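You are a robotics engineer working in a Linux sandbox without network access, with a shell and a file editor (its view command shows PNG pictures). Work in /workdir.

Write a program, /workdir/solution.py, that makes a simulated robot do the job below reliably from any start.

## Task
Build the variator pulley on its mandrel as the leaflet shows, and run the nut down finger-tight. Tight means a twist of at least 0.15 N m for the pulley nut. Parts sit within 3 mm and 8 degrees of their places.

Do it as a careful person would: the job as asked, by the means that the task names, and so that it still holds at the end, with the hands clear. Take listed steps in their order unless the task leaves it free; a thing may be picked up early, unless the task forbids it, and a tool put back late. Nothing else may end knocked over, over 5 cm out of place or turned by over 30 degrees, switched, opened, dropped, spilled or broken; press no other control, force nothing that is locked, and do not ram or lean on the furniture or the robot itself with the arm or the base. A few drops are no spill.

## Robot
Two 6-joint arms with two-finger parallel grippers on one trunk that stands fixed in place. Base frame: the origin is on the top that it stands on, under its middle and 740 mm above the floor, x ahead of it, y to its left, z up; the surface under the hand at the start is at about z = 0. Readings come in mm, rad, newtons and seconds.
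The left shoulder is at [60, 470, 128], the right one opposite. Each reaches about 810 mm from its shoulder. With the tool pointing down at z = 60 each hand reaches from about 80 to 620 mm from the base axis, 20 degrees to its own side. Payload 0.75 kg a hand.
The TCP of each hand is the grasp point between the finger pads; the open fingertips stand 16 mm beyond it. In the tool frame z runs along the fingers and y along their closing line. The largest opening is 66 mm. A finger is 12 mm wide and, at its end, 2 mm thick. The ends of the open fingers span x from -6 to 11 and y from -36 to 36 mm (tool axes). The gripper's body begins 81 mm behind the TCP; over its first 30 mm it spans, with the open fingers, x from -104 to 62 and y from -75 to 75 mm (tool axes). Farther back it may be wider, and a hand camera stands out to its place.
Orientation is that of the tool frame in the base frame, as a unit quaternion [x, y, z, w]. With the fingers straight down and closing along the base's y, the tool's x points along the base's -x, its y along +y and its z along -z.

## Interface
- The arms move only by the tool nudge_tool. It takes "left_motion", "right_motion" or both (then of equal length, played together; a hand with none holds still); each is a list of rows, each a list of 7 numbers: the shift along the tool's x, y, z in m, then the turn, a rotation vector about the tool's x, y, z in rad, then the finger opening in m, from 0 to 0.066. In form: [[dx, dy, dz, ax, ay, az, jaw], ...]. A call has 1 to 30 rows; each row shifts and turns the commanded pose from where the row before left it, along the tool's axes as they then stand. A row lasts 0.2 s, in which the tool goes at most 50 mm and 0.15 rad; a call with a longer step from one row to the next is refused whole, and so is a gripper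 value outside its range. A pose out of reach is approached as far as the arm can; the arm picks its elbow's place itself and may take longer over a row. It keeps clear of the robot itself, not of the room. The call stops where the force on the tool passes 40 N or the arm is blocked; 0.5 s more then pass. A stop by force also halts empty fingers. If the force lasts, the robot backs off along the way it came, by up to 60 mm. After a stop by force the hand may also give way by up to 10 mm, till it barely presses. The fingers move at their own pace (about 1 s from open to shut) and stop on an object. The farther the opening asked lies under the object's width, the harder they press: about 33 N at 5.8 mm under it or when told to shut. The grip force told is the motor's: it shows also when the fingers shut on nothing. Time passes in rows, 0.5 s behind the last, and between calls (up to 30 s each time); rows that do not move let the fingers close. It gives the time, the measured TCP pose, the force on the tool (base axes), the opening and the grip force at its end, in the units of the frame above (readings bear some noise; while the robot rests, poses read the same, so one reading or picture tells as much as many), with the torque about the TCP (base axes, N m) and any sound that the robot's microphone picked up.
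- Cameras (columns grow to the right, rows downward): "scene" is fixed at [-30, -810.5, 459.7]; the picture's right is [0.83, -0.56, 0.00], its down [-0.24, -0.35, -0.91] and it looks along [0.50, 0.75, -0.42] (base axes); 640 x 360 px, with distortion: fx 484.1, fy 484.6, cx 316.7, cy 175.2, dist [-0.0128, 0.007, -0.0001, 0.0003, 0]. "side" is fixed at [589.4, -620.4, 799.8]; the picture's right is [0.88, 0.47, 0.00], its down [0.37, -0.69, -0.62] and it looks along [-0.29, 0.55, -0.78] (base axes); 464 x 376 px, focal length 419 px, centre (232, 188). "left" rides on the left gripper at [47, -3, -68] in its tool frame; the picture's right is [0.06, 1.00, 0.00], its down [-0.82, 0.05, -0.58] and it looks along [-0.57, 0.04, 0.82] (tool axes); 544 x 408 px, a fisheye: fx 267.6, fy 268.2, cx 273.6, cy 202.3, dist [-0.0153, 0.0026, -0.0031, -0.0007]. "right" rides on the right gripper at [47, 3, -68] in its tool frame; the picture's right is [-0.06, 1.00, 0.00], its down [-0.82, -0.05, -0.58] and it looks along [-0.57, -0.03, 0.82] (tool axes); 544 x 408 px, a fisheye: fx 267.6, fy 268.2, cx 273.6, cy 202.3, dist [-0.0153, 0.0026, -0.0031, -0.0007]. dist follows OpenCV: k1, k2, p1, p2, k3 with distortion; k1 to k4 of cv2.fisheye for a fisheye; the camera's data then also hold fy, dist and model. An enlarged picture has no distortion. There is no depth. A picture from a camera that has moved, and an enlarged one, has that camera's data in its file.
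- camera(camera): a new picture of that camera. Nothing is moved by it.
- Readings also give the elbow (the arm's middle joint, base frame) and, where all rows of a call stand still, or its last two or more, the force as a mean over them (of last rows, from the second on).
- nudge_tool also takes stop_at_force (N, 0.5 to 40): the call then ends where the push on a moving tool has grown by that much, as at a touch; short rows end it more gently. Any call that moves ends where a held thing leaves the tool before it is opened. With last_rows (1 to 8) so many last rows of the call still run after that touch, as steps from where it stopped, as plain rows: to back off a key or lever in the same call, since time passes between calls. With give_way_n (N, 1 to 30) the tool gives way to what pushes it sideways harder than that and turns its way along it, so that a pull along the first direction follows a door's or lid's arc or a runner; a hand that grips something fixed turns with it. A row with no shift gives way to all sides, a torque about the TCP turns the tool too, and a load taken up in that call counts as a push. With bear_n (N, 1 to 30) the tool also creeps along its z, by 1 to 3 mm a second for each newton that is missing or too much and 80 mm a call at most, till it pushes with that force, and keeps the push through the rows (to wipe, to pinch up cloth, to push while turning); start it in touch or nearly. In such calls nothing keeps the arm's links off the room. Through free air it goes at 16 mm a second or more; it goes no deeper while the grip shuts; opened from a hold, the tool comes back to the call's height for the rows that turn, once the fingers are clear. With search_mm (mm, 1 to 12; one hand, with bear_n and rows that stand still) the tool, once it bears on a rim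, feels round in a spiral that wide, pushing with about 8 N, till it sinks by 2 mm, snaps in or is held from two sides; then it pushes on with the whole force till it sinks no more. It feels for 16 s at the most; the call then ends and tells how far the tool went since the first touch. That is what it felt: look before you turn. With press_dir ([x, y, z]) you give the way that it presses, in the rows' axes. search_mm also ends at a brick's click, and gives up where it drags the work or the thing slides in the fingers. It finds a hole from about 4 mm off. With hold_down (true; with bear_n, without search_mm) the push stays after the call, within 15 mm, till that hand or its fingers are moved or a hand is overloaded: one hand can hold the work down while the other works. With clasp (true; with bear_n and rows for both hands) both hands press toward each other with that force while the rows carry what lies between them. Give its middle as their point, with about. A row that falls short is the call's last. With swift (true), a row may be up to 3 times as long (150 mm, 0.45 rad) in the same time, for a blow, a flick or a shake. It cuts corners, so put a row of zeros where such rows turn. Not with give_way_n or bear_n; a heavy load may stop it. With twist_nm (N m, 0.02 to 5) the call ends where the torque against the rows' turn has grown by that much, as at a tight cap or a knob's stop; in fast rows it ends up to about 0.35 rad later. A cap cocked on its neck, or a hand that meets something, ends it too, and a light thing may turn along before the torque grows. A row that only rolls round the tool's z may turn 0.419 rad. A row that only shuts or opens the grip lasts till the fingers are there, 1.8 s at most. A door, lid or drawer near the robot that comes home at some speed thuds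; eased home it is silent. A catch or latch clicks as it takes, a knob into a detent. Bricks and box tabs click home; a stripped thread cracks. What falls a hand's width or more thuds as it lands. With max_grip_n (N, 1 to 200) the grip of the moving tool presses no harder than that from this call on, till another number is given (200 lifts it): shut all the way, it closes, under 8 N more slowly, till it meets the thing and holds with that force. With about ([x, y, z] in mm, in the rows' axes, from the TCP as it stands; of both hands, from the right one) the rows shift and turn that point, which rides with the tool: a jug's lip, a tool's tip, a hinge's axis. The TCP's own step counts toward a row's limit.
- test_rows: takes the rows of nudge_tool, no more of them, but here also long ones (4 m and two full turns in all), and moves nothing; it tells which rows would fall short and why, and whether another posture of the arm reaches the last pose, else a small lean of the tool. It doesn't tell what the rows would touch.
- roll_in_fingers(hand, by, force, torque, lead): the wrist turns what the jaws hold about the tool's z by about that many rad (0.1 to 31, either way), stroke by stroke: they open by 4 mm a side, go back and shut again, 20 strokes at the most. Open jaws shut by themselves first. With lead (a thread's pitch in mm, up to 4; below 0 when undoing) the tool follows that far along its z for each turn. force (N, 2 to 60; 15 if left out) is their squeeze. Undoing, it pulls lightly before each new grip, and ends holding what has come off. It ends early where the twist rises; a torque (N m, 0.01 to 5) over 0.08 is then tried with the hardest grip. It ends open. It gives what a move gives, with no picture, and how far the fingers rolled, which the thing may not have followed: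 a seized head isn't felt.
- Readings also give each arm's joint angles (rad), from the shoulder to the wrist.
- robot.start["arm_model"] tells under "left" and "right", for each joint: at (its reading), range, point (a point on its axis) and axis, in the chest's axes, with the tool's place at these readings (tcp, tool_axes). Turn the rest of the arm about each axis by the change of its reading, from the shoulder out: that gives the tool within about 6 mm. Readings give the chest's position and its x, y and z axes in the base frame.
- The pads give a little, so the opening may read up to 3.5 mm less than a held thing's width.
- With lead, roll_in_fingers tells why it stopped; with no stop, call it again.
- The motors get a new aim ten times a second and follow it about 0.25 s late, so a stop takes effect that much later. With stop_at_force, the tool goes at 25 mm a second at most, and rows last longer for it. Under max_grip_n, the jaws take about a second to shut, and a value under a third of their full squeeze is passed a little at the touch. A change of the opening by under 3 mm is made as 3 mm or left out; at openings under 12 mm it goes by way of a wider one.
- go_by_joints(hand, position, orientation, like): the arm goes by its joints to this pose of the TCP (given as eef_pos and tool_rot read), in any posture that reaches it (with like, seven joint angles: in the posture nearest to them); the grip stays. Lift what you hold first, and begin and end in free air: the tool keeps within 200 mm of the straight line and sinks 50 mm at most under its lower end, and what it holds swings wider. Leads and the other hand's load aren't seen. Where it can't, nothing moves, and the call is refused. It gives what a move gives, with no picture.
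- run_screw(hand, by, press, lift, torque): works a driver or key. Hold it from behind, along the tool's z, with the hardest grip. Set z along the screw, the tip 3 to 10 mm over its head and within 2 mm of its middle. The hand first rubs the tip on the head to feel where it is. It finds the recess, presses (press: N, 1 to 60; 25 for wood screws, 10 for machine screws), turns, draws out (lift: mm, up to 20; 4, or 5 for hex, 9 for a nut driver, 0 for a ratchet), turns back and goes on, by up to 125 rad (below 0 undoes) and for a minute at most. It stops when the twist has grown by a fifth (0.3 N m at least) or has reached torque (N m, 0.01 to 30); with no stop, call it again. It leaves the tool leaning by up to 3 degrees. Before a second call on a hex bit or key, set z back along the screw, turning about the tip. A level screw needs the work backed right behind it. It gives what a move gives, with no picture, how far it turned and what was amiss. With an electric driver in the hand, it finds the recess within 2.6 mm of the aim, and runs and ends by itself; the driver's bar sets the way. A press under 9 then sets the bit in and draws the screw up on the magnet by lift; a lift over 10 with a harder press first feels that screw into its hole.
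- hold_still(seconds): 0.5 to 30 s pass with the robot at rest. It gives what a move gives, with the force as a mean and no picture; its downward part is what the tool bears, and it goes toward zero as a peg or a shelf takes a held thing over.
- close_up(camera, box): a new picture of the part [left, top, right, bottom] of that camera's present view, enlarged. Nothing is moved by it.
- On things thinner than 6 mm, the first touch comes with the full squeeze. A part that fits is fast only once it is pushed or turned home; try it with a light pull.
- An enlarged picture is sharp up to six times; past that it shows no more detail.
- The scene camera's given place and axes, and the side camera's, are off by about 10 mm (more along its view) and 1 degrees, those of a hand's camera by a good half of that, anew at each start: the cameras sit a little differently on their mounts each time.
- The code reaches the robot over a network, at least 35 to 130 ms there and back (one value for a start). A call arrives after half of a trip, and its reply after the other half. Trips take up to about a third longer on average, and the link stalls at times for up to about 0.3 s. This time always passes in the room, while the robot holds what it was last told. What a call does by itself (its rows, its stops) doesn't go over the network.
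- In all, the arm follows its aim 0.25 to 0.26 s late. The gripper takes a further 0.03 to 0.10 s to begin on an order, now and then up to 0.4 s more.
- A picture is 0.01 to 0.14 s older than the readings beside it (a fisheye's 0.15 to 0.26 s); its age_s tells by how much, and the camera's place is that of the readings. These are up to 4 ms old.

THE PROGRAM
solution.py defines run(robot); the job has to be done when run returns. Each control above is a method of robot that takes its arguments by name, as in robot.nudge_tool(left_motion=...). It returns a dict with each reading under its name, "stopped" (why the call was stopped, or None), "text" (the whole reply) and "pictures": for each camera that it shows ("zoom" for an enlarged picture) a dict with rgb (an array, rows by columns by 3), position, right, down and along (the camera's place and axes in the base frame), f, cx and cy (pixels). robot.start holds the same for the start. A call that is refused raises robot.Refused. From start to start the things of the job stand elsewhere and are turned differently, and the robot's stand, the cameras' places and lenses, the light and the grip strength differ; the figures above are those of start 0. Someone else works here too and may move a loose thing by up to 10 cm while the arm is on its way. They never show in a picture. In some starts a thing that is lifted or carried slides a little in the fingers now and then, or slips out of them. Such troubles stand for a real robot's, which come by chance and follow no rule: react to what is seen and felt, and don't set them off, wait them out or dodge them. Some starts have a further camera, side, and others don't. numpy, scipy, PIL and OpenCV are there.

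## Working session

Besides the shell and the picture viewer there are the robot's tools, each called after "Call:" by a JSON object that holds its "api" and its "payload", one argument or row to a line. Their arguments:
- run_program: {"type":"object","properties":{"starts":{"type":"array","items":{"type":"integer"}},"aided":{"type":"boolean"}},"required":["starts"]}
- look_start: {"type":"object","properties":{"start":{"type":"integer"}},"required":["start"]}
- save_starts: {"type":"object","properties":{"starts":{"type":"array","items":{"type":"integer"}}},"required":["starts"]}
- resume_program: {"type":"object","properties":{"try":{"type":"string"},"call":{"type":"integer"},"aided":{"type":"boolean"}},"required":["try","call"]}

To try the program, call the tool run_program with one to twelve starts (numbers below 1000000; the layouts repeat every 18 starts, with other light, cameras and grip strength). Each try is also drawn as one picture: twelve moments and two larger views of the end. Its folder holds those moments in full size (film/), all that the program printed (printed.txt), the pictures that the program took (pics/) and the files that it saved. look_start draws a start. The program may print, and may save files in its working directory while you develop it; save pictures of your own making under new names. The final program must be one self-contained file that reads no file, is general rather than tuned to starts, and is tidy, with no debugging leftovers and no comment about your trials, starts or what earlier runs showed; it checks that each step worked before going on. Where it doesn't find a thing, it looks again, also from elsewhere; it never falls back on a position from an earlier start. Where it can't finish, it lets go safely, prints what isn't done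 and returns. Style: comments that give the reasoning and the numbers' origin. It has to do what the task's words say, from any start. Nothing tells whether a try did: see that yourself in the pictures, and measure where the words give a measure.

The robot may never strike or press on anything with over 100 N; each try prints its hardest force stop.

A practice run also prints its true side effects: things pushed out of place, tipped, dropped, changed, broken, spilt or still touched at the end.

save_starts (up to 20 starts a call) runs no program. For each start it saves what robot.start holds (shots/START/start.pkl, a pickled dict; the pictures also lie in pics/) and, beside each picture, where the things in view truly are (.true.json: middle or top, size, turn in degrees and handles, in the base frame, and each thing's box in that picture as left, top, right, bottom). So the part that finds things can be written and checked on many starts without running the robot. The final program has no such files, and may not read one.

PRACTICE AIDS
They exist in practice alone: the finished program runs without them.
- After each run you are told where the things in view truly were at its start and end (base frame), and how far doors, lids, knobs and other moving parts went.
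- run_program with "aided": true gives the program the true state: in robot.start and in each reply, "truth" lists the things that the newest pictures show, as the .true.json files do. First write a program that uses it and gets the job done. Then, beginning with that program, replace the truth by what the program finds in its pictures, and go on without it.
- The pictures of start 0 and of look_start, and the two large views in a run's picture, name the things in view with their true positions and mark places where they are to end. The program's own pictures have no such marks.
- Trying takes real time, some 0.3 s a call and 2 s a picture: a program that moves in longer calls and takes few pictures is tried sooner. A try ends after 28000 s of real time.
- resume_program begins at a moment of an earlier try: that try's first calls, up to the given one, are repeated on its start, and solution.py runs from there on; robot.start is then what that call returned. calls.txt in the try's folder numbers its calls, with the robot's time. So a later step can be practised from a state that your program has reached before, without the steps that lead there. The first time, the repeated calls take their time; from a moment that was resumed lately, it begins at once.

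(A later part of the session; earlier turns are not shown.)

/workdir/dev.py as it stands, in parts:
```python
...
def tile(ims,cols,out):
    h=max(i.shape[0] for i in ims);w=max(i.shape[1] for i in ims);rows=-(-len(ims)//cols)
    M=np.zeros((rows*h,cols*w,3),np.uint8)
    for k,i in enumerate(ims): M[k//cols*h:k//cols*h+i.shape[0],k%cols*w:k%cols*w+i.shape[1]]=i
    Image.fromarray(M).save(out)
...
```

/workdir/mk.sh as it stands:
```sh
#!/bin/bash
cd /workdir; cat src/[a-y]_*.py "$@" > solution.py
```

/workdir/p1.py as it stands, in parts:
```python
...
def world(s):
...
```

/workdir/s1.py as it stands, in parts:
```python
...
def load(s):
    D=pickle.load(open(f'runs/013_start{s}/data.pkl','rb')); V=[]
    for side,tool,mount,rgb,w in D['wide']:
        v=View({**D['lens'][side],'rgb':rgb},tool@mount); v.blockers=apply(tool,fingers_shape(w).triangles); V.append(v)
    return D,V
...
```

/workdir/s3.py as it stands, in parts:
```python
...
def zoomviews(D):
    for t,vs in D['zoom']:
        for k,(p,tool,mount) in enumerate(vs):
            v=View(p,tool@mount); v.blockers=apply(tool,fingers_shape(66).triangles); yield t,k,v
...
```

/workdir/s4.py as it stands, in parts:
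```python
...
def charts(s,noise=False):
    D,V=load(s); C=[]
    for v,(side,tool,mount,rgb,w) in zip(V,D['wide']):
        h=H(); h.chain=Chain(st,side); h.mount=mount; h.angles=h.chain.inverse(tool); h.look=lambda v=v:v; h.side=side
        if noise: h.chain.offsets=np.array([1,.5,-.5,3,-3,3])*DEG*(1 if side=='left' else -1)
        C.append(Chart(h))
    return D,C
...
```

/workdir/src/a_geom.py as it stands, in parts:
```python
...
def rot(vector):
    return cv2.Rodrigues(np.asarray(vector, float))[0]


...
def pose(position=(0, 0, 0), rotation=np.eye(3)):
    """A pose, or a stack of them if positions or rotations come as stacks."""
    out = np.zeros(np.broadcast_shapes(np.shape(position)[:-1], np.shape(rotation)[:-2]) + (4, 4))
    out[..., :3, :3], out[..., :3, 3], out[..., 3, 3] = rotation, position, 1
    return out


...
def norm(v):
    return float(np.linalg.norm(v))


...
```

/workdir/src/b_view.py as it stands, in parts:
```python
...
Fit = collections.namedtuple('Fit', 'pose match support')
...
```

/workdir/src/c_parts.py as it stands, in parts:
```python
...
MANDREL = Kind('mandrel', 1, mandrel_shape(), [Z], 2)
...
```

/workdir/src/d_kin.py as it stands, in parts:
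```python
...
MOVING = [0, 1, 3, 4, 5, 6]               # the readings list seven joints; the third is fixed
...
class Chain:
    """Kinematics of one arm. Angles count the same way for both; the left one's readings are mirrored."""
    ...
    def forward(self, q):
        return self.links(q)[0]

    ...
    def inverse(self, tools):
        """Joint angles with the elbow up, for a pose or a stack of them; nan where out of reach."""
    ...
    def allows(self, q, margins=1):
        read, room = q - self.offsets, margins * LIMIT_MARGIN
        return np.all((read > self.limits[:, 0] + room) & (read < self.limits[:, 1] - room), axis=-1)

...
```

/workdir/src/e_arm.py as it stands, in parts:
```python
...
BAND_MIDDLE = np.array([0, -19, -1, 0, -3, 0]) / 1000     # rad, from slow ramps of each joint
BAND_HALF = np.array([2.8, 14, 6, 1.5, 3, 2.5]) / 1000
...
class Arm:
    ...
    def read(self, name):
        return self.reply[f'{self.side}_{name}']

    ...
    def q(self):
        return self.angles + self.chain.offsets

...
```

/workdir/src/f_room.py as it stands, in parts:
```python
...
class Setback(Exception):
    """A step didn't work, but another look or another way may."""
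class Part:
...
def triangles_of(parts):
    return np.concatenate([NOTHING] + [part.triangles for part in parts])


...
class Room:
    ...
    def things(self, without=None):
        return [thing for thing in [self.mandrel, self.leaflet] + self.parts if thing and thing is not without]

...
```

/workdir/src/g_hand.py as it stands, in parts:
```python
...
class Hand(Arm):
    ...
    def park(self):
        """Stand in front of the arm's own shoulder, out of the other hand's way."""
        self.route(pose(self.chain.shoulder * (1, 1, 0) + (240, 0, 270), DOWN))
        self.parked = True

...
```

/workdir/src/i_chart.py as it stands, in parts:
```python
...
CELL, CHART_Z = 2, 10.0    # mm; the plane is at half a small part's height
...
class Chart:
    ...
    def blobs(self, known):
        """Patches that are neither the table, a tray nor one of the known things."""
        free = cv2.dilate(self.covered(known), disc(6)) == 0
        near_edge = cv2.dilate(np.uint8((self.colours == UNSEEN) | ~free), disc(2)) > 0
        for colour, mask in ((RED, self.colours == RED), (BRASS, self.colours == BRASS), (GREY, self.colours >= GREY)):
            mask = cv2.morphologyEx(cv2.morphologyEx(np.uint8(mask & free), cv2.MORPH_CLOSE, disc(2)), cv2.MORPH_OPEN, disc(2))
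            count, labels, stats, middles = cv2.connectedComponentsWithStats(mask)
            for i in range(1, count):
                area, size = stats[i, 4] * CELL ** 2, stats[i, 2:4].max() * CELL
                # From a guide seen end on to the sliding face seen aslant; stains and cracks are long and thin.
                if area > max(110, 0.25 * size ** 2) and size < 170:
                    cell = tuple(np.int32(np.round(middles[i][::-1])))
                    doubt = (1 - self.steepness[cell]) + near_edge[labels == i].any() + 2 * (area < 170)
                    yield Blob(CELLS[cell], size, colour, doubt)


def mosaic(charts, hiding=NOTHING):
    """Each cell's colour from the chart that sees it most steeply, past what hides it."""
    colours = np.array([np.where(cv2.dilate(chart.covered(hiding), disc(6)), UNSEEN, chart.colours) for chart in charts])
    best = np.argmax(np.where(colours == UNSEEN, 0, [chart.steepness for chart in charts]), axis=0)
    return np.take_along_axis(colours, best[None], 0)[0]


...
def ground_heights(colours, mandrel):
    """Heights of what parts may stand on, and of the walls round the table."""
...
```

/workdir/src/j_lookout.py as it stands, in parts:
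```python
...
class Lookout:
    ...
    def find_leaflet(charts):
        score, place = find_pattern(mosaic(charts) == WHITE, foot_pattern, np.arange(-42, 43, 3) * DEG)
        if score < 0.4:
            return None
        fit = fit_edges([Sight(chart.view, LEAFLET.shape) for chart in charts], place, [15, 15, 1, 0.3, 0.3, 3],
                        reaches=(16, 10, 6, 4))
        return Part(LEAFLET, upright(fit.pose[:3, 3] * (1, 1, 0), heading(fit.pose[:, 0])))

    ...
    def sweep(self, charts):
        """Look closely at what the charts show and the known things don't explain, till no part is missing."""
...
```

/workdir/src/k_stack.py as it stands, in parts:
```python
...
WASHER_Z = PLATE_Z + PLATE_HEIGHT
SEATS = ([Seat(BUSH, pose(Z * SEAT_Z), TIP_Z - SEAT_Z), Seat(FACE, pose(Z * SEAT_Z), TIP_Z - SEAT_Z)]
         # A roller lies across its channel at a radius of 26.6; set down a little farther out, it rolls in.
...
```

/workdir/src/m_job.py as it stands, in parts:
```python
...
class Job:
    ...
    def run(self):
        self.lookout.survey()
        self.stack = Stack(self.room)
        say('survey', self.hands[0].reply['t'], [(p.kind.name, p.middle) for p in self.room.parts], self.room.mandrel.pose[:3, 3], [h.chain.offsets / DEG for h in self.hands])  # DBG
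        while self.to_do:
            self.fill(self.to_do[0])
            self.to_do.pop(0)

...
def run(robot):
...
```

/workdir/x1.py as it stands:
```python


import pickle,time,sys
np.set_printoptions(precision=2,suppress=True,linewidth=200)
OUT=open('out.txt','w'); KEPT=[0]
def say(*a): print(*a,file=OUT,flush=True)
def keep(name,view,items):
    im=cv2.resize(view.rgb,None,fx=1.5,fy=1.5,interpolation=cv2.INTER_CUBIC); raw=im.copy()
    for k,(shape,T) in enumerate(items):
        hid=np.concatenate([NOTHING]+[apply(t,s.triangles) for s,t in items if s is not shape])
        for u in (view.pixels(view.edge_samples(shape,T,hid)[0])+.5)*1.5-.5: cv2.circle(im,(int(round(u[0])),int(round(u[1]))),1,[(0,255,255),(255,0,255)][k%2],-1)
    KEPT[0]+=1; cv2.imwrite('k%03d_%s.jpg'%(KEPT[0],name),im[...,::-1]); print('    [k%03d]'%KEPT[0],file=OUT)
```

Call:
{"api": "run_program", "payload": {
  "starts": [0,4]
}}

```text
start 0: the program crashed; ended at 122 s after 54 calls; force stops 0; side effects: none; picture: runs/016_start0/film.png
truly, at the start (base frame, mm): steel bush middle [361.0, 151.0, 17.0], turned 87.0 degrees; sliding pulley face middle [159.0, 35.0, 19.0], turned 27.0 degrees; ramp plate middle [429.0, 235.0, 5.0], turned 24.0 degrees; roller weight middle [291.0, -270.0, 17.0], turned -90.0 degrees; roller weight middle [291.0, -315.0, 17.0], turned -91.0 degrees; roller weight middle [291.0, -360.0, 17.0], turned -90.0 degrees; roller weight middle [329.0, -270.0, 17.0], turned -90.0 degrees; roller weight middle [329.0, -315.0, 17.0], turned -90.0 degrees; roller weight middle [329.0, -360.0, 17.0], turned -90.0 degrees; slide guide middle [330.0, -139.0, 20.0], turned 106.0 degrees; slide guide middle [439.0, -263.0, 18.0], turned 93.0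 degrees; slide guide middle [309.0, -392.0, 18.0], turned 153.0 degrees; thick washer middle [417.0, -394.0, 18.0], turned -90.0 degrees; pulley nut middle [217.0, -189.0, 7.0], turned -30.0 degrees; leaflet middle [623.0, -153.0, 133.0], turned -88.0 degrees
truly, at the end (base frame, mm): steel bush middle [361.0, 151.0, 17.0], turned 87.0 degrees; sliding pulley face middle [159.0, 35.0, 19.0], turned 27.0 degrees; ramp plate middle [429.0, 235.0, 5.0], turned 24.0 degrees; roller weight middle [291.0, -270.0, 17.0], turned -90.0 degrees; roller weight middle [291.0, -315.0, 17.0], turned -91.0 degrees; roller weight middle [291.0, -360.0, 17.0], turned -90.0 degrees; roller weight middle [329.0, -270.0, 17.0], turned -90.0 degrees; roller weight middle [329.0, -315.0, 17.0], turned -90.0 degrees; roller weight middle [329.0, -360.0, 17.0], turned -90.0 degrees; slide guide middle [330.0, -139.0, 20.0], turned 106.0 degrees; slide guide middle [439.0, -263.0, 18.0], turned 93.0 degrees; slide guide middle [309.0, -392.0, 18.0], turned 153.0 degrees; thick washer middle [417.0, -394.0, 18.0], turned -90.0 degrees; pulley nut middle [217.0, -189.0, 7.0], turned -30.0 degrees; leaflet middle [623.0, -153.0, 133.0], turned -88.0 degrees
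Traceback (most recent call last):
  File "solution.py", line 1846, in run
    job.run()
    ~~~~~~~^^
  File "solution.py", line 1666, in run
    self.lookout.survey()
    ~~~~~~~~~~~~~~~~~~~^^
  File "solution.py", line 1364, in survey
    return self.sweep(charts)
           ~~~~~~~~~~^^^^^^^^
  File "solution.py", line 1407, in sweep
    if self.kinds_of(blob) and room.ground_at(blob.place) < 100
       ~~~~~~~~~~~~~^^^^^^
  File "solution.py", line 1417, in kinds_of
    kinds = {RED: (ROLLER,), BRASS: (WASHER,)}.get(blob.colour, LARGE * (blob.size > 56) + SMALL * (blob.size < 80))
                                                                ~~~~~~^~~~~~~~~~~~~~~~~~
TypeError: can't multiply sequence by non-int of type 'numpy.bool'

start 4: the program crashed; ended at 136 s after 57 calls; force stops 0; side effects: none; picture: runs/016_start4/film.png
truly, at the start (base frame, mm): steel bush middle [341.0, -57.0, 17.0], turned -154.0 degrees; sliding pulley face middle [226.0, 158.0, 19.0], turned 113.0 degrees; ramp plate middle [248.0, 351.0, 5.0], turned -109.0 degrees; roller weight middle [141.0, -220.0, 17.0], turned -90.0 degrees; roller weight middle [141.0, -265.0, 17.0], turned -90.0 degrees; roller weight middle [141.0, -310.0, 17.0], turned -90.0 degrees; roller weight middle [179.0, -220.0, 17.0], turned -90.0 degrees; roller weight middle [179.0, -265.0, 17.0], turned -90.0 degrees; roller weight middle [179.0, -310.0, 17.0], turned -90.0 degrees; slide guide middle [333.0, -330.0, 10.0], turned 138.0 degrees; slide guide middle [144.0, -128.0, 10.0], turned -39.0 degrees; slide guide middle [321.0, -257.0, 10.0], turned 113.0 degrees; thick washer middle [267.0, -344.0, 18.0], turned -90.0 degrees; pulley nut middle [344.0, -107.0,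 7.0], turned -93.0 degrees; leaflet middle [489.0, -97.0, 133.0], turned -90.0 degrees
truly, at the end (base frame, mm): steel bush middle [341.0, -57.0, 17.0], turned -154.0 degrees; sliding pulley face middle [226.0, 158.0, 19.0], turned 113.0 degrees; ramp plate middle [248.0, 351.0, 5.0], turned -109.0 degrees; roller weight middle [141.0, -220.0, 17.0], turned -90.0 degrees; roller weight middle [141.0, -265.0, 17.0], turned -90.0 degrees; roller weight middle [141.0, -310.0, 17.0], turned -90.0 degrees; roller weight middle [179.0, -220.0, 17.0], turned -90.0 degrees; roller weight middle [179.0, -265.0, 17.0], turned -90.0 degrees; roller weight middle [179.0, -310.0, 17.0], turned -90.0 degrees; slide guide middle [333.0, -330.0, 10.0], turned 138.0 degrees; slide guide middle [144.0, -128.0, 10.0], turned -39.0 degrees; slide guide middle [321.0, -257.0, 10.0], turned 113.0 degrees; thick washer middle [267.0, -344.0, 18.0], turned -90.0 degrees; pulley nut middle [344.0, -107.0, 7.0], turned -93.0 degrees; leaflet middle [489.0, -97.0, 133.0], turned -90.0 degrees
Traceback (most recent call last):
  File "solution.py", line 1846, in run
    job.run()
    ~~~~~~~^^
  File "solution.py", line 1666, in run
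    self.lookout.survey()
    ~~~~~~~~~~~~~~~~~~~^^
  File "solution.py", line 1364, in survey
    return self.sweep(charts)
           ~~~~~~~~~~^^^^^^^^
  File "solution.py", line 1407, in sweep
    if self.kinds_of(blob) and room.ground_at(blob.place) < 100
       ~~~~~~~~~~~~~^^^^^^
  File "solution.py", line 1417, in kinds_of
    kinds = {RED: (ROLLER,), BRASS: (WASHER,)}.get(blob.colour, LARGE * (blob.size > 56) + SMALL * (blob.size < 80))
                                                                ~~~~~~^~~~~~~~~~~~~~~~~~
TypeError: can't multiply sequence by non-int of type 'numpy.bool'
```

```bash
cd /workdir && python3 - <<'E'
def sub(f,a,b):
    s=open(f).read(); assert s.count(a)==1,(f,a,s.count(a)); open(f,'w').write(s.replace(a,b))
sub('src/i_chart.py','stats[i, 2:4].max() * CELL','int(stats[i, 2:4].max()) * CELL')
E
cat > mock.py <<'E'
"""kinematic stand-in: checks code paths and planning only"""
import dev,p1,sys,time
from dev import *
class Refused(Exception): pass
class Robot:
    Refused=Refused
    def __init__(s,n):
        s.start=pickle.load(open(f'shots/{n}/start.pkl','rb')); s.r={k:v for k,v in s.start.items()}; s.ch={h:Chain(s.start,h) for h in('left','right')}
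        s.cmd={}; s.calls=0; s.pics=0; s.grip={'left':66,'right':66}; s.r['stopped']=None; s.job=None
    def out(s,h,T):
        c=s.ch[h]; q=c.inverse(T); assert np.isfinite(q).all() and c.allows(q,0),(h,q,T)
        if not hasattr(s,'q'): s.q={}
        old=s.q.get(h,q); d=q-old-BAND_MIDDLE; new=old+np.sign(d)*np.maximum(abs(d)-BAND_HALF,0) if h in s.q else q; s.q[h]=new
        T=c.forward(new); s.r=dict(s.r); s.r[h+'_eef_pos']=T[:3,3].tolist(); s.r[h+'_tool_rot']=Rotation.from_matrix(T[:3,:3]).as_quat().tolist()
        a=np.zeros(7); a[MOVING]=new*c.signs; s.r[h+'_joint angles']=a.tolist(); return s.r
    def go_by_joints(s,hand,position,orientation):
        s.cmd[hand]=pose(position,Rotation.from_quat(orientation).as_matrix()); return s.out(hand,s.cmd[hand])
    def nudge_tool(s,**k):
        s.calls+=1; h='left' if 'left_motion' in k else 'right'
        for r in k[h+'_motion']:
            r=np.array(r); assert norm(r[:3])<=.05 and norm(r[3:6])<=.15 and 0<=r[6]<=.066,r
            s.cmd[h]=s.cmd[h]@pose(r[:3]*1000,rot(r[3:6])); s.out(h,s.cmd[h]); s.r['t']+=.2
        s.r[h+'_grip_width']=r[6]*1000 if r[6]>0 else s.width; s.r['t']+=.5
        return s.r
    def roll_in_fingers(s,**k): s.r['text']='';return s.r
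    def close_up(s,camera,box):
        s.pics+=1; return {'pictures':{'zoom':dict(s.start['pictures'][camera])}}
    def camera(s,camera): return {'pictures':{camera:s.start['pictures'][camera]}}
real=dev.best_fits
def fake(view,kind,guesses,*a,**k):
    if REAL: real(view,kind,guesses,*a,**k)
    return [Fit(guesses[0],.8,100)]
dev.best_fits=fake; dev.fit_edges0=dev.fit_edges
REAL='-r' in sys.argv
if not REAL: dev.fit_edges=lambda sights,start,*a,**k:Fit(start,.8,100)
if '-v' not in sys.argv: dev.say=lambda *a: print(*a) if a[0] in('SETBACK','NOT DONE') else None
for n in [int(a) for a in sys.argv[1:] if a[0]!='-']:
    R=Robot(n); t0=time.time()
    def survey(self):
        _,room=p1.world(n); self.room.__dict__.update(room.__dict__)
        for h in self.hands: h.park()
    Lookout.survey=survey
    ch=Job.choose
    def choose(self,seat,ch=ch):
        r=ch(self,seat); R.width=seat.kind.widths[r[3]]-2; return r
    Job.choose=choose
    dev.run(R); Job.choose=ch; print(n,'calls',R.calls,'pics',R.pics,'t',round(R.r['t']),'cpu',round(time.time()-t0),flush=True)
E
OMP_NUM_THREADS=1 python3 mock.py 0 -v | head -70;  OMP_NUM_THREADS=1 python3 mock.py 4 -r
```

```text
survey 1.7 [('steel bush', array([361. , 151. ,  16.5])), ('sliding face', array([159.,  35.,  19.])), ('ramp plate', array([429. , 235. ,   5.3])), ('roller', array([ 291., -270.,   17.])), ('roller', array([ 291., -315.,   17.])), ('roller', array([ 291., -360.,   17.])), ('roller', array([ 329., -270.,   17.])), ('roller', array([ 329., -315.,   17.])), ('roller', array([ 329., -360.,   17.])), ('slide guide', array([ 330., -139.,   20.])), ('slide guide', array([ 439., -263.,   18.])), ('slide guide', array([ 309., -392.,   18.])), ('washer', array([ 417. , -394. ,   17.5])), ('nut', array([ 217., -189.,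    7.]))] [ 398. -115.    0.] [array([0., 0., 0., 0., 0., 0.]), array([0., 0., 0., 0., 0., 0.])]
choose steel bush 4.3 left 8 [361.  151.   16.5] 1.7 3.600000000000001
  hover 0.8 100 [0. 0. 0. 0. 0. 0.]
   creep 39.9 0.10
   creep 18.9 0.09
   creep 8.5 0.09
   creep 3.2 0.09
   sink 3.6 [0.07 0.06 3.62] [0.1, -0.1, 0.0]
   sink 0.0 [0.07 0.06 0.  ] [0.1, -0.1, 0.0]
  grip 18 0.0 [0.07 0.06 0.  ]
  hold 0.8 100 [ 0.  0. -0. -0. -0. -0.] 18
deliver left False [270.   0.   0.] lean 0
  hold 0.8 100 [-0.  0.  0.  0. -0. -0.] 18
   creep 22.0 0.01
   creep 10.0 0.01
   creep 4.0 0.01
   creep 1.0 0.01
   sink -0.2 [ 0.01  0.   -0.25] [0.1, -0.1, 0.0]
   sink -4.5 [ 0.01  0.   -4.5 ] [0.1, -0.1, 0.0]
choose steel bush 0.3 right 8 [270.    0.   16.5] 22.599999999999977 3.600000000000001
  hover 0.8 100 [0. 0. 0. 0. 0. 0.]
   creep 39.9 0.10
   creep 18.9 0.10
   creep 8.5 0.10
   creep 3.2 0.10
   sink 3.6 [ 0.09 -0.04  3.62] [0.3, 0.3, -0.1]
   sink 0.0 [ 0.09 -0.04  0.  ] [0.3, 0.3, -0.1]
  grip 18 0.1 [ 0.09 -0.04  0.  ]
  hold 0.8 100 [ 0. -0.  0. -0.  0.  0.] 18
deliver right True [ 398.  -115.    44.4] lean 0
  stack 0.8 100 [0. 0. 0.] [0. 0. 0.]
  hold 0.8 100 [ 0.  0. -0. -0. -0.  0.] 18
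   creep 14.0 0.20
   creep 6.0 0.20
   creep 2.0 0.20
   sink 56.5 [ 0.14 -0.14 56.54] [0.3, 0.3, -0.1]
   sink 51.6 [ 0.14 -0.14 51.58] [0.3, 0.3, -0.1]
   sink 46.6 [ 0.14 -0.14 46.62] [0.3, 0.3, -0.1]
   sink 41.7 [ 0.14 -0.14 41.65] [0.3, 0.3, -0.1]
   sink 36.7 [ 0.14 -0.14 36.69] [0.3, 0.3, -0.1]
   sink 31.7 [ 0.14 -0.14 31.73] [0.3, 0.3, -0.1]
   sink 26.8 [ 0.14 -0.14 26.77] [0.3, 0.3, -0.1]
   sink 21.8 [ 0.14 -0.14 21.81] [0.3, 0.3, -0.1]
   sink 16.8 [ 0.14 -0.14 16.85] [0.3, 0.3, -0.1]
   sink 11.9 [ 0.14 -0.14 11.88] [0.3, 0.3, -0.1]
   sink 6.9 [ 0.14 -0.13  6.92] [0.3, 0.3, -0.1]
   sink 2.0 [ 0.14 -0.13  1.96] [0.3, 0.3, -0.1]
   sink -3.0 [ 0.14 -0.13 -3.  ] [0.3, 0.3, -0.1]
  stack 0.8 100 [0. 0. 0.] [0. 0. 0.]
  SEATED steel bush 0.8 [0. 0. 0. 0. 0. 0.]
choose sliding face 0.7 right 58 [159.  35.  19.] 27.79999999999996 56.10000000000011
  hover 0.8 100 [0. 0. 0. 0. 0. 0.]
   creep 77.7 0.28
   creep 37.8 0.00
   creep 17.9 0.00
   creep 8.0 0.00
   creep 2.9 0.22
   sink 3.5 [0.   0.   3.47] [0.3, 0.3, -0.1]
   sink 0.0 [ 0.15 -0.05 -0.03] [0.3, 0.3, -0.1]
  grip 26 0.1 [ 0.15 -0.05 -0.03]
  hold 0.8 100 [ 0. -0. -0.  0. -0.  0.] 26
deliver right True [ 398.  -115.    44.4] lean 12
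  stack 0.8 100 [0. 0. 0.] [0. 0. 0.]
  hold 0.8 100 [ 0.  0. -0. -0. -0. -0.] 26
   creep 14.0 0.00
   creep 6.0 0.18
   creep 2.0 0.27
   sink 56.5 [ 0.  -0.  56.5] [0.3, 0.3, -0.1]
   sink 51.5 [-0.1   0.08 51.52] [0.3, 0.3, -0.1]
   sink 46.6 [-0.2   0.16 46.55] [0.3, 0.3, -0.1]
4 calls 316 pics 75 t 386 cpu 40Traceback (most recent call last):
  File "/workdir/mock.py", line 47, in <module>
    dev.run(R); Job.choose=ch; print(n,'calls',R.calls,'pics',R.pics,'t',round(R.r['t']),'cpu',round(time.time()-t0),flush=True)
                               ~~~~~^^^^^^^^^^^^^^^^^^^^^^^^^^^^^^^^^^^^^^^^^^^^^^^^^^^^^^^^^^^^^^^^^^^^^^^^^^^^^^^^^^^^^^^^^^^^
BrokenPipeError: [Errno 32] Broken pipe
```

```bash
cd /workdir && sed -i 's/Seat(FACE, pose(Z \* SEAT_Z), TIP_Z - SEAT_Z)/Seat(FACE, pose(Z * SEAT_Z), BUSH_HEIGHT)/' src/k_stack.py && cat > t.py <<'E'
from s4 import *
import dev
D,C=charts(25); room=Room([C[0].hand.chain,C[4].hand.chain]); room.mandrel=Part(MANDREL,D['mandrel'])
L=Lookout([C[0].hand,C[4].hand],room); room.leaflet=L.find_leaflet(C); room.ground=ground_heights(mosaic(C,triangles_of(room.things())),room.mandrel)
Zs=list(zoomviews(D))
class HH: pass
def visit(point,*a,**k):
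    c=[(norm(np.array(t['centre'][:2])-point[:2]),v) for t,k,v in Zs]; d,v=min(c,key=lambda c:c[0])
    if d>20: print('no view',point); raise Setback()
    h=HH(); h.look=lambda *a:v; return h
L.visit=visit; t0=time.time(); L.sweep(C); print([(p.kind.name,p.middle) for p in room.parts],time.time()-t0)
E
OMP_NUM_THREADS=1 python3 t.py && ./mk.sh x1.py
```

```text
examine [206.  312.    9.8] 118 [('sliding face', 0.8, 417), ('sliding face', 0.8, 417), ('ramp plate', 0.38, -13)]
examine [370. 468.   0.] 84 [('ramp plate', 0.79, 310), ('ramp plate', 0.79, 309)]
no view [ 138. -158.   22.]
no view [ 178. -158.   22.]
examine [ 138. -114.   12.] 20 [('roller', 0.84, 108), ('roller', 0.84, 106), ('roller', 0.44, 13)]
no view [ 178. -112.   22.]
examine [ 266. -192.   12.] 34 [('washer', 0.76, 118), ('washer', 0.76, 118), ('washer', 0.76, 117)]
examine [138. -66.  12.] 22 [('roller', 0.82, 95), ('roller', 0.82, 94), ('roller', 0.46, 18)]
no view [178. -66.  22.]
examine [332. 208.   0.] 22 [('steel bush', 0.8, 173), ('slide guide', 0.38, -4), ('slide guide', 0.38, -6)]
examine [ 344. -212.    0.] 18 [('slide guide', 0.76, 105), ('slide guide', 0.76, 105), ('slide guide', 0.59, 65)]
examine [104.  78.   0.] 20 [('slide guide', 0.83, 124), ('slide guide', 0.83, 124), ('slide guide', 0.72, 82)]
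examine [322. -44.   0.] 28 [('nut', 0.77, 158), ('nut', 0.77, 158), ('slide guide', 0.47, 25)]
no view [244. -28.  10.]
no view [116. -42.  10.]
no view [274.  146.   19.6]
no view [182.  128.   19.6]
no view [ -82. -608.   10.]
no view [ 282. -232.   10.]
no view [ 198. -188.   10.]
no view [194.  162.   19.6]
[('sliding face', array([204.6 , 311.59,  20.17])), ('ramp plate', array([375.34, 474.28,   2.98])), ('roller', array([ 136.83, -114.75,   18.25])), ('washer', array([ 263.05, -194.38,   17.15])), ('roller', array([136.78, -69.78,  18.1 ])), ('steel bush', array([328.37, 207.12,  16.07])), ('slide guide', array([ 342.61, -211.75,    9.64])), ('slide guide', array([101.07,  80.32,  10.55])), ('nut', array([322.92, -39.7 ,   6.82]))] 16.428574085235596
```

Call:
{"api": "run_program", "payload": {
  "starts": [0,4]
}}

```text
start 0: the program ran to its end; ended at 948 s after 575 calls; force stops 0; side effects: none; picture: runs/017_start0/film.png
truly, at the start (base frame, mm): steel bush middle [361.0, 151.0, 17.0], turned 87.0 degrees; sliding pulley face middle [159.0, 35.0, 19.0], turned 27.0 degrees; ramp plate middle [429.0, 235.0, 5.0], turned 24.0 degrees; roller weight middle [291.0, -270.0, 17.0], turned -90.0 degrees; roller weight middle [291.0, -315.0, 17.0], turned -91.0 degrees; roller weight middle [291.0, -360.0, 17.0], turned -90.0 degrees; roller weight middle [329.0, -270.0, 17.0], turned -90.0 degrees; roller weight middle [329.0, -315.0, 17.0], turned -90.0 degrees; roller weight middle [329.0, -360.0, 17.0], turned -90.0 degrees; slide guide middle [330.0, -139.0, 20.0], turned 106.0 degrees; slide guide middle [439.0, -263.0, 18.0], turned 93.0 degrees; slide guide middle [309.0, -392.0, 18.0], turned 153.0 degrees; thick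 washer middle [417.0, -394.0, 18.0], turned -90.0 degrees; pulley nut middle [217.0, -189.0, 7.0], turned -30.0 degrees; leaflet middle [623.0, -153.0, 133.0], turned -88.0 degrees
truly, at the end (base frame, mm): steel bush middle [390.0, -110.0, 61.0], turned 55.0 degrees; sliding pulley face middle [390.0, -110.0, 63.0], turned 4.0 degrees; ramp plate middle [390.0, -110.0, 82.0], turned 3.0 degrees; roller weight middle [404.0, -131.0, 67.0], turned -56.0 degrees; roller weight middle [401.0, -86.0, 67.0], turned -116.0 degrees; roller weight middle [364.0, -111.0, 67.0], turned -175.0 degrees; roller weight middle [416.0, -108.0, 67.0], turned -177.0 degrees; roller weight middle [376.0, -88.0, 67.0], turned 124.0 degrees; roller weight middle [379.0, -133.0, 67.0], turned -116.0 degrees; slide guide middle [356.0, -93.0, 80.0], turned 154.0 degrees; slide guide middle [421.0, -89.0, 80.0], turned 33.0 degrees; slide guide middle [392.0, -147.0, 80.0], turned -87.0 degrees; thick washer middle [390.0, -110.0, 89.0], turned -98.0 degrees; pulley nut middle [390.0, -110.0, 104.0], turned 118.0 degrees
ramp plate: it is not as it was

start 4: the program ran to its end; ended at 760 s after 481 calls; force stops 1, the hardest at 47 N; side effects: none; picture: runs/017_start4/film.png
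truly, at the start (base frame, mm): steel bush middle [341.0, -57.0, 17.0], turned -154.0 degrees; sliding pulley face middle [226.0, 158.0, 19.0], turned 113.0 degrees; ramp plate middle [248.0, 351.0, 5.0], turned -109.0 degrees; roller weight middle [141.0, -220.0, 17.0], turned -90.0 degrees; roller weight middle [141.0, -265.0, 17.0], turned -90.0 degrees; roller weight middle [141.0, -310.0, 17.0], turned -90.0 degrees; roller weight middle [179.0, -220.0, 17.0], turned -90.0 degrees; roller weight middle [179.0, -265.0, 17.0], turned -90.0 degrees; roller weight middle [179.0, -310.0, 17.0], turned -90.0 degrees; slide guide middle [333.0, -330.0, 10.0], turned 138.0 degrees; slide guide middle [144.0, -128.0, 10.0], turned -39.0 degrees; slide guide middle [321.0, -257.0, 10.0], turned 113.0 degrees; thick washer middle [267.0, -344.0, 18.0], turned -90.0 degrees; pulley nut middle [344.0, -107.0, 7.0], turned -93.0 degrees; leaflet middle [489.0, -97.0, 133.0], turned -90.0 degrees
truly, at the end (base frame, mm): steel bush middle [240.0, -60.0, 61.0], turned -164.0 degrees; sliding pulley face middle [240.0, -60.0, 63.0], turned 115.0 degrees; ramp plate middle [240.0, -60.0, 82.0], turned -126.0 degrees; roller weight middle [250.0, -83.0, 67.0], turned -65.0 degrees; roller weight middle [265.0, -63.0, 67.0], turned 175.0 degrees; roller weight middle [229.0, -36.0, 67.0], turned -66.0 degrees; roller weight middle [254.0, -38.0, 67.0], turned -126.0 degrees; roller weight middle [214.0, -57.0, 67.0], turned 175.0 degrees; roller weight middle [224.0, -81.0, 67.0], turned -126.0 degrees; slide guide middle [236.0, -97.0, 80.0], turned -96.0 degrees; slide guide middle [210.0, -39.0, 80.0], turned 145.0 degrees; slide guide middle [273.0, -44.0, 80.0], turned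 24.0 degrees; thick washer middle [240.0, -61.0, 89.0], turned -76.0 degrees; pulley nut middle [240.0, -60.0, 102.0], turned -90.0 degrees
washer: the right hand was stopped: stopped in row 3 (right hand): the force on the tool passed its limit at 47 N (the readings are from after the stop); the commanded pose is now the measured one
```

```bash
cd /workdir && grep -v "creep\|sink\|\[k[0-9]" runs/017_start4/out.txt | cut -c1-220 | head -150
```

```text
rough [(0.58, array([246., -40.])), (0.56, array([234., -64.]))]
sight left 0.85 [  3.27 -16.38  -3.22   1.13  -2.63  -2.62]
sight left 0.82 [-0.59  1.75  0.01  0.5   0.26 -0.07]
sight left 0.85 [ 0.15  0.37 -0.07  0.07 -0.12 -0.03]
sight left 0.83 [-0.21 -0.5   0.16 -0.07  0.06 -0.02]
sight left 0.85 [-0.45 -0.29 -0.34 -0.17 -0.11 -0.  ]
sight right 0.81 [ 5.45 -0.55 -0.91 -0.8   1.24  2.54]
sight right 0.83 [-0.6  -1.14  0.03 -0.23  0.02 -0.04]
sight right 0.82 [-0.13 -0.82 -0.33 -0.12 -0.17 -0.05]
sight right 0.81 [ 0.44  0.06  0.36 -0.04 -0.1  -0.01]
sight right 0.82 [ 0.06  0.02  0.35  0.09 -0.02  0.  ]
examine [232. 156.   0.] 116 [('sliding face', 0.79, 397), ('sliding face', 0.79, 396), ('ramp plate', 0.39, -9)]
examine [252. 348.   0.] 84 [('ramp plate', 0.81, 310), ('ramp plate', 0.36, -32)]
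examine [ 146. -220.   12.] 18 [('roller', 0.82, 95), ('roller', 0.82, 95), ('roller', 0.52, 40)]
examine [ 186. -220.   12.] 20 [('roller', 0.82, 94), ('roller', 0.59, 57), ('roller', 0.52, 40)]
examine [ 146. -266.   12.] 18 [('roller', 0.83, 98), ('roller', 0.83, 97), ('roller', 0.5, 32)]
examine [ 186. -268.   12.] 20 [('roller', 0.82, 94), ('roller', 0.48, 27), ('roller', 0.49, 20)]
examine [ 146. -312.   12.] 18 [('roller', 0.8, 125), ('roller', 0.52, 36), ('roller', 0.42, 5)]
examine [ 186. -312.   12.] 20 [('roller', 0.8, 123), ('roller', 0.52, 37), ('roller', 0.47, 23)]
examine [ 272. -348.   12.] 34 [('washer', 0.77, 121), ('washer', 0.77, 120), ('washer', 0.77, 120)]
examine [ 328. -258.    0.] 20 [('slide guide', 0.8, 116), ('slide guide', 0.8, 116), ('slide guide', 0.65, 85)]
examine [ 150. -128.    0.] 22 [('slide guide', 0.84, 145), ('slide guide', 0.84, 145), ('slide guide', 0.74, 100)]
examine [ 348. -110.    0.] 28 [('nut', 0.73, 139), ('nut', 0.73, 139), ('nut', 0.51, 29)]
examine [ 340. -332.    0.] 20 [('slide guide', 0.79, 127), ('slide guide', 0.78, 127), ('slide guide', 0.7, 88)]
examine [350. -48.   0.] 24 [('steel bush', 0.84, 190), ('steel bush', 0.38, -6), ('steel bush', 0.37, -11)]
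survey 152.3 [('sliding face', array([233.92, 157.07,  19.25])), ('ramp plate', array([250.28, 351.17,   5.92])), ('roller', array([ 146.43, -220.86,   16.78])), ('roller', array([ 184.22, -220.94,   17.3 ])), ('roller',
choose steel bush 0.0 right 8 [347.52 -58.75  17.08] 152.3 197.3
  hover 0.85 201 [-0.09  0.13 -0.02  0.22 -0.06  0.  ]
  grip 18.9 29.2 [-0.41  0.65  0.34]
  hold 0.81 163 [-0.19 -0.09 -0.09  0.13  0.12 -0.  ] 18.7
deliver right True [245.95 -60.76  44.4 ] lean 0
  stack 0.81 115 [-0.12 -0.39 -0.19] [ 0.2  -0.06 -0.  ]
  hold 0.79 154 [-0.05 -0.02  0.11 -0.01 -0.01  0.  ] 18.7
  stack 0.81 238 [0.05 0.1  0.11] [ 0.16 -0.15  0.  ]
  SEATED steel bush 0.82 [-0.17 -0.11  0.11  0.02  0.04  0.  ]
choose sliding face 1.2 left 80 [233.92 157.07  19.25] 152.3 230.1
  hover 0.81 434 [-3.09  0.28  0.39  0.48  0.04  0.11]
  grip 27.5 28.9 [-1.22  0.08 -0.92]
  hold 0.78 314 [-0.51  0.07  0.66  0.03 -0.05 -0.18] 27.5
deliver left True [245.88 -61.05  44.32] lean 12
  stack 0.84 154 [ 0.36  1.55 -0.71] [ 0.14 -0.02 -0.  ]
  hold 0.78 316 [ 0.05 -0.01  0.04  0.05  0.06  0.02] 27.5
  stack 0.8 256 [-0.61 -1.29  0.58] [0.19 0.33 0.31]
  SEATED sliding face 0.81 [ 0.27 -0.11 -0.66  0.18  0.14  0.07]
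choose roller 2.1 right 0 [ 146.43 -220.86   16.78] 271.6 235.5
  hover 0.83 109 [-0.2  -0.27  0.18  0.    0.37  0.12]
  grip 12.8 29.1 [-0.13 -0.17 -0.11]
  hold 0.8 78 [ 0.14 -0.05 -0.22  0.38 -0.   -0.94] 12.8
deliver right True [259.35 -84.27  68.28] lean 0
  stack 0.72 89 [-0.35 -0.2  -0.18] [-0.06  0.18 -0.18]
  hold 0.82 79 [ 0.06 -0.03  0.06 -0.05  0.    0.18] 12.8
  stack 0.75 204 [0.22 0.07 0.01] [-0.26  0.13  0.34]
  SEATED roller 0.82 [-0.79 -0.16  0.12 -0.08  0.05  0.7 ]
choose roller 1.9 right 0 [ 146.27 -265.81   16.97] 278.3 305.0
  hover 0.83 125 [-0.28 -0.09 -0.14  0.   -0.   -0.14]
  grip 12.8 29.3 [ 0.04  0.14 -0.18]
  hold 0.8 77 [ 0.29 -0.04  0.05 -0.43  0.   -0.07] 12.8
deliver right True [272.7  -60.7   68.12] lean 0
  stack 0.75 230 [ 0.08 -0.08 -0.03] [ 0.15  0.29 -0.15]
  hold 0.83 84 [ 0.14  0.02 -0.42  0.21 -0.   -0.16] 12.8
  stack 0.75 177 [-0.2  -0.16  0.1 ] [ 0.09  0.39 -0.35]
  SEATED roller 0.74 [-0.3  -4.38  7.28  0.24  0.36 -0.11]
choose roller 1.8 right 0 [ 184.22 -220.94   17.3 ] 278.3 334.9
  hover 0.84 111 [ 0.1  -0.19 -0.46  0.    0.07 -0.1 ]
  grip 12.8 28.9 [-0.74  0.58 -0.8 ]
  hold 0.82 89 [ 0.55 -0.03 -0.26 -0.19  0.   -0.83] 12.8
deliver right True [259.   -37.6   68.19] lean 0
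  stack 0.73 172 [ 0.25  0.05 -0.24] [0.12 0.23 0.08]
  hold 0.84 86 [ 0.08 -0.04  0.06  0.24 -0.    0.33] 12.8
  stack 0.7 181 [ 0.33 -0.    0.07] [ 0.09  0.05 -1.14]
  SEATED roller 0.7 [ 3.97 -3.03  9.16  2.65 -1.56 -3.23]
choose roller 1.8 right 0 [ 145.97 -310.35   16.72] 278.3 365.8
  hover 0.83 110 [-0.16 -0.41 -0.04  0.    0.35  0.16]
  grip 12.8 28.8 [-1.05 -0.21  0.15]
  hold 0.81 79 [ 0.56 -0.05 -0.01 -0.24  0.   -0.59] 12.8
deliver right True [232.82 -37.29  68.02] lean 0
  stack 0.73 192 [ 0.02 -0.1  -0.02] [ 0.03  0.1  -0.12]
  hold 0.83 84 [ 0.07 -0.02 -0.01 -0.04  0.    0.05] 12.8
  stack 0.68 188 [-0.24  0.05 -0.  ] [0.07 0.07 0.04]
  SEATED roller 0.74 [ 3.16  2.36  5.08  2.02  1.08 -1.65]
choose roller 1.9 right 0 [ 184.1  -265.76   17.09] 278.3 395.2
  hover 0.83 94 [-0.09 -0.42 -0.39 -0.    0.23  0.15]
  grip 12.8 28.7 [-1.4  -0.44  0.38]
  hold 0.82 75 [ 0.39 -0.08 -0.22  0.1   0.    0.03] 12.8
deliver right True [218.56 -60.58  68.  ] lean 0
  stack 0.64 75 [-0.14 -0.07  0.15] [-0.06 -0.16 -0.33]
  hold 0.86 77 [ 0.15 -0.02 -0.3   0.28  0.   -0.02] 12.8
  stack 0.59 97 [-0.28  0.46  0.25] [ 0.16  0.11 -2.  ]
  SEATED roller 0.79 [-0.57  1.26 -1.33  0.07 -0.12  0.06]
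choose roller 1.8 right 0 [ 183.67 -310.13   17.17] 278.3 428.4
  hover 0.84 111 [ 0.18 -0.87 -0.37  0.    0.18 -0.04]
  grip 12.8 28.9 [-0.45 -0.56  0.01]
  hold 0.81 77 [ 0.33 -0.03  0.02 -0.46  0.    0.24] 12.8
deliver right True [230.31 -83.43  68.4 ] lean 0
  stack 0.57 62 [-0.12 -0.1  -0.43] [ 0.14 -0.13 -0.23]
  hold 0.81 76 [ 0.07 -0.02  0.07  0.09 -0.    0.07] 12.8
  stack 0.62 101 [-0.24  0.08 -0.09] [ 0.08 -0.02 -0.05]
  SEATED roller 0.75 [ 0.09 -0.03  1.44  1.36 -0.85 -0.38]
choose ramp plate 1.2 left 3 [250.28 351.17   5.92] 278.3 464.0
  hover 0.81 308 [ 0.47 -0.28 -0.17  0.01 -0.07  0.05]
  grip 23.1 28.8 [ 0.97 -0.04 -0.36]
  hold 0.8 248 [-0.46  0.02  0.5   0.01  0.15  0.29] 23.1
deliver left True [244.97 -60.77  76.78] lean 12
  stack 0.67 118 [0.28 0.71 0.01] [ 0.09 -0.02  0.21]
  hold 0.79 246 [ 0.02  0.02  0.01 -0.01 -0.01 -0.03] 23.1
  stack 0.75 112 [ 0.22 -0.49  0.49] [ 0.27  0.26 -0.13]
  SEATED ramp plate 0.79 [ 0.15  0.33 -0.23  0.15 -0.23 -0.19]
choose slide guide 0.5 right 54 [ 336.94 -331.53   11.61] 505.4 469.6
  hover 0.85 130 [ 0.75  0.75 -1.6   0.43 -1.    0.29]
  grip 15.1 29.2 [ 0.04  0.02 -0.85]
  hold 0.78 109 [-0.13  0.01  0.06 -0.31  0.06  0.2 ] 15.1
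deliver right True [243.05 -97.67  69.78] lean 1
  stack 0.7 53 [-0.33 -0.25 -0.48] [ 0.24  0.38 -0.27]
  hold 0.76 103 [ 0.58  0.08  0.01  0.06  2.27 -0.16] 15.1
  stack 0.68 58 [0.65 0.02 0.  ] [-0.05  0.27 -0.58]
  SEATED slide guide 0.84 [ 0.31 -0.48  1.69 -0.02  0.4   1.37]
choose slide guide 0.3 right 18 [ 326.   -257.76   10.2 ] 513.4 545.6
  hover 0.8 99 [ 0.    0.29 -0.38  1.21  0.16 -0.61]
  grip 15.1 28.6 [-0.48 -0.39 -0.66]
  hold 0.69 63 [-0.78 -0.37  0.52  0.32 -0.82  0.26] 15.1
deliver right True [279.38 -44.81  69.31] lean 1
  stack 0.74 83 [-0.09 -0.09  0.11] [0.32 0.45 0.23]
  hold 0.74 84 [ 0.87  0.28 -0.67 -0.51  1.31 -0.19] 15.1
  stack 0.8 101 [0.19 0.01 0.1 ] [ 0.37  0.25 -0.19]
  SEATED slide guide 0.84 [ 0.33 -0.15  1.48  0.83  0.31  0.38]
choose slide guide 0.5 right 18 [ 150.35 -128.99    9.61] 513.4 575.5
  hover 0.84 110 [-0.31 -0.78  0.15 -0.49  0.04 -0.24]
  grip 15.1 29.2 [-0.01  0.07 -1.18]
  hold 0.75 84 [ 0.61  0.09  0.35 -0.84  2.93 -0.29] 15.1
deliver right True [215.23 -39.78  69.52] lean 3
  stack 0.77 93 [-0.05  0.07 -0.36] [ 0.05  0.14 -0.05]
  hold 0.73 80 [-0.1  -0.01 -0.06  0.25 -0.56  0.07] 15.1
  stack 0.75 92 [ 0.13  0.25 -0.23] [ 0.13  0.29 -0.91]
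  SEATED slide guide 0.84 [ 0.74  1.25  1.41  0.85 -0.99  0.09]
choose washer 0.1 right 3 [ 271.34 -344.69   17.31] 513.4 611.6
  hover 0.7 96 [-0.03 -0.46  0.38 -0.66  0.13  0.  ]
  grip 31.5 29.0 [ 0.33  0.42 -0.03]
SETBACK the right hand was stopped: stopped in row 3 (right hand): the force on the tool passed its limit at 47 N (the readings are from after the stop); the commanded pose is now the measured one
deliver right True [245.96 -60.56  87.03] lean 4
  stack 0.68 76 [ 0.35 -0.53  0.14] [ 0.27  0.18 -0.55]
  hold 0.55 39 [ -0.38  -0.27  -0.61   5.54 -11.66   0.46] 27.7
  stack 0.65 51 [-0.86  0.35  0.41] [0.4  0.3  0.36]
  SEATED washer 0.79 [ 0.78  0.6  -0.19 -1.46  4.04 -0.07]
choose nut 0.0 right 0 [ 349.07 -109.11    8.4 ] 513.4 643.1
  hover 0.74 147 [ 0.3  -0.03 -1.28 -3.32  1.57  0.19]
  grip 18.1 28.8 [ 0.84 -0.13 -0.65]
  hold 0.68 91 [ 0.27 -0.06 -0.01 -0.44  0.56 -0.14] 18.1
deliver right True [245.46 -60.73 100.48] lean 1
  stack 0.68 70 [ 0.54 -0.39 -0.37] [0.35 0.33 0.18]
  hold 0.68 91 [ 0.04  0.02 -0.13 -0.06 -0.    0.07] 18.1
```

```bash
cd /workdir && sed -n '/choose nut/,$p' runs/017_start4/out.txt | cut -c1-700; tail -12 runs/017_start4/calls.txt;  sed -n '/choose nut/,$p' runs/017_start0/out.txt | grep "roll\|sink"| cut -c1-400
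```

```text
choose nut 0.0 right 0 [ 349.07 -109.11    8.4 ] 513.4 643.1
  hover 0.74 147 [ 0.3  -0.03 -1.28 -3.32  1.57  0.19]
    [k078]
   creep 38.2 1.42
   creep 18.1 1.38
   creep 9.2 1.04
   creep 3.5 0.28
   sink 3.7 [ 0.76 -0.37  3.15] [0.3, 1.6, 3.9]
   sink 0.0 [ 0.7  -0.05 -0.28] [0.2, 0.5, 4.3]
  grip 18.1 28.8 [ 0.84 -0.13 -0.65]
  hold 0.68 91 [ 0.27 -0.06 -0.01 -0.44  0.56 -0.14] 18.1
    [k079]
deliver right True [245.46 -60.73 100.48] lean 1
  stack 0.68 70 [ 0.54 -0.39 -0.37] [0.35 0.33 0.18]
    [k080]
  hold 0.68 91 [ 0.04  0.02 -0.13 -0.06 -0.    0.07] 18.1
    [k081]
   creep 15.2 3.57
   creep 7.4 1.07
   creep 2.7 0.50
   sink 1.3 [-0.4   0.32  0.83] [0.1, 0.5, 3.7]
   sink -3.0 [ 0.06 -0.09 -2.25] [1.5, 0.4, 7.0]
roll t: 733.8
left_eef_pos: [294.4, 475.4, 276.2]
left_tool_rot: [0.021, 0.999, 0.023, 0.008]
left_contact_force: [0.2, -0.9, 0.0]
left_mean force: [-0.02, 0.02, 0.04]
left_wrist_torque: [0.0, 0.0, 0.0]
left_grip_width: 29.2
left_finger_force: 0.0
left_joint angles: [0.017, -0.41, 0.0, 1.819, -0.047, 1.717, -0.031]
left_elbow: [-5.1, 471.0, 426.9]
right_eef_pos: [242.5, -65.4, 124.0]
right_tool_rot: [0.67, 0.742, -0.011, 0.002]
right_contact_force: [0.5, 1.7, 0.1]
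right_mean force: [0.76, 1.98, 0.57]
right_wrist_torque: [0.05, 0.07, 0.0]
right_grip_width: 65.9
right_finger_force: 0.0
right_joint angles: [1.145, 0.339, 0.0, 1.459, 0.003, 1.365, 2.611]
right_elbow: [124.2, -328.0, 390.9]
chest position: [0.1, -0.1, 127.8]
chest axes: [[1.0, 0.0, 0.0], [0.0, 1.0, 0.0], [0.0, 0.0, 1.0]]
stops so far: 1, the hardest at 47 N
fingers rolled: 12.392
strokes: 5 [245.91 -62.56 124.55] [246.   -61.12  -0.79]
roll t: 752.2
left_eef_pos: [294.4, 475.4, 276.2]
left_tool_rot: [0.021, 0.999, 0.023, 0.008]
left_contact_force: [-0.5, -0.6, 0.0]
left_mean force: [-0.06, 0.09, 0.03]
left_wrist_torque: [-0.03, 0.0, 0.0]
left_grip_width: 29.2
left_finger_force: 0.0
left_joint angles: [0.017, -0.41, 0.0, 1.819, -0.047, 1.717, -0.031]
left_elbow: [-5.1, 471.0, 426.9]
right_eef_pos: [241.0, -64.2, 125.1]
right_tool_rot: [0.742, -0.67, 0.001, 0.012]
right_contact_force: [1.4, 4.1, 2.4]
right_mean force: [0.8, 3.86, 2.2]
right_wrist_torque: [-0.2, 0.16, 0.02]
right_grip_width: 0.0
right_finger_force: 0.0
right_joint angles: [1.148, 0.342, 0.0, 1.452, 0.005, 1.372, -0.527]
right_elbow: [123.8, -327.0, 391.1]
chest position: [0.1, -0.1, 127.8]
chest axes: [[1.0, 0.0, 0.0], [0.0, 1.0, 0.0], [0.0, 0.0, 1.0]]
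stops so far: 1, the hardest at 47 N
fingers rolled: 0.0
strokes: 0
stopped: the grip shut on nothing [244.44 -61.35 125.56] [246.   -61.12  -0.79]
470 665.2 s nudge_tool
471 666.1 s nudge_tool
472 666.9 s nudge_tool
473 667.7 s nudge_tool
474 733.8 s roll_in_fingers
475 733.9 s close_up
476 752.2 s roll_in_fingers
477 752.3 s close_up
478 753.1 s go_by_joints
479 754.6 s nudge_tool
480 755.9 s nudge_tool
481 759.9 s nudge_tool
   sink 3.8 [ 0.72 -0.71  4.34] [0.6, 0.9, 4.7]
   sink 0.0 [ 0.83 -0.5   0.68] [1.1, 1.4, 4.5]
   sink 0.5 [ 0.8  -0.91  0.03] [0.4, 0.1, 2.1]
   sink -3.0 [ 0.25 -0.01 -3.  ] [0.9, 1.6, 7.2]
roll t: 910.0
fingers rolled: 4.014
roll t: 939.1
fingers rolled: 0.052
```

```bash
cd /workdir && sed -n '/choose nut/,$p' runs/017_start0/out.txt | grep -A2 "fingers rolled\|right_eef\|right_grip\|right_wrist" | grep -v left| cut -c1-400; ls runs/017_start4/pics | tail -8; python3 - <<'E'
from dev import *
import glob
ims=[]
for s in (4,0):
    for f in sorted(glob.glob(f'runs/017_start{s}/pics/*zoom.png'))[-3:]: ims.append(np.array(Image.open(f).convert('RGB')))
for k in ('k074','k075','k076'):
    for f in glob.glob(f'runs/017_start4/{k}*'): ims.append(cv2.resize(cv2.imread(f)[...,::-1],ims[0].shape[1::-1]))
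tile(ims,3,'v/a.png'); print(ims[0].shape)
E
```

```text
right_eef_pos: [393.8, -111.5, 109.4]
right_tool_rot: [0.896, 0.443, 0.005, 0.013]
right_contact_force: [-1.2, -2.4, 1.2]
--
right_wrist_torque: [-0.11, -0.05, 0.01]
right_grip_width: 65.9
right_finger_force: 0.0
right_joint angles: [0.833, 0.494, 0.0, 1.26, -0.028, 1.386, 3.061]
--
fingers rolled: 4.014
strokes: 6 [ 396.03 -113.2   112.02] [ 393.64 -111.61   -0.34]
roll t: 939.1
--
right_eef_pos: [390.9, -110.0, 111.4]
right_tool_rot: [0.506, 0.862, -0.006, 0.015]
right_contact_force: [3.4, 4.4, 1.9]
right_wrist_torque: [-0.23, 0.07, 0.03]
right_grip_width: 23.4
right_finger_force: 13.1
right_joint angles: [0.84, 0.494, 0.0, 1.253, -0.031, 1.398, 1.906]
--
fingers rolled: 0.052
strokes: 3
stopped: the arm has no room for the strokes [ 393.21 -111.66  114.01] [ 393.64 -111.61   -0.34]
511_zoom.json
511_zoom.png
513_zoom.json
513_zoom.png
520_zoom.json
520_zoom.png
522_zoom.json
522_zoom.png
(544, 544, 3)
```

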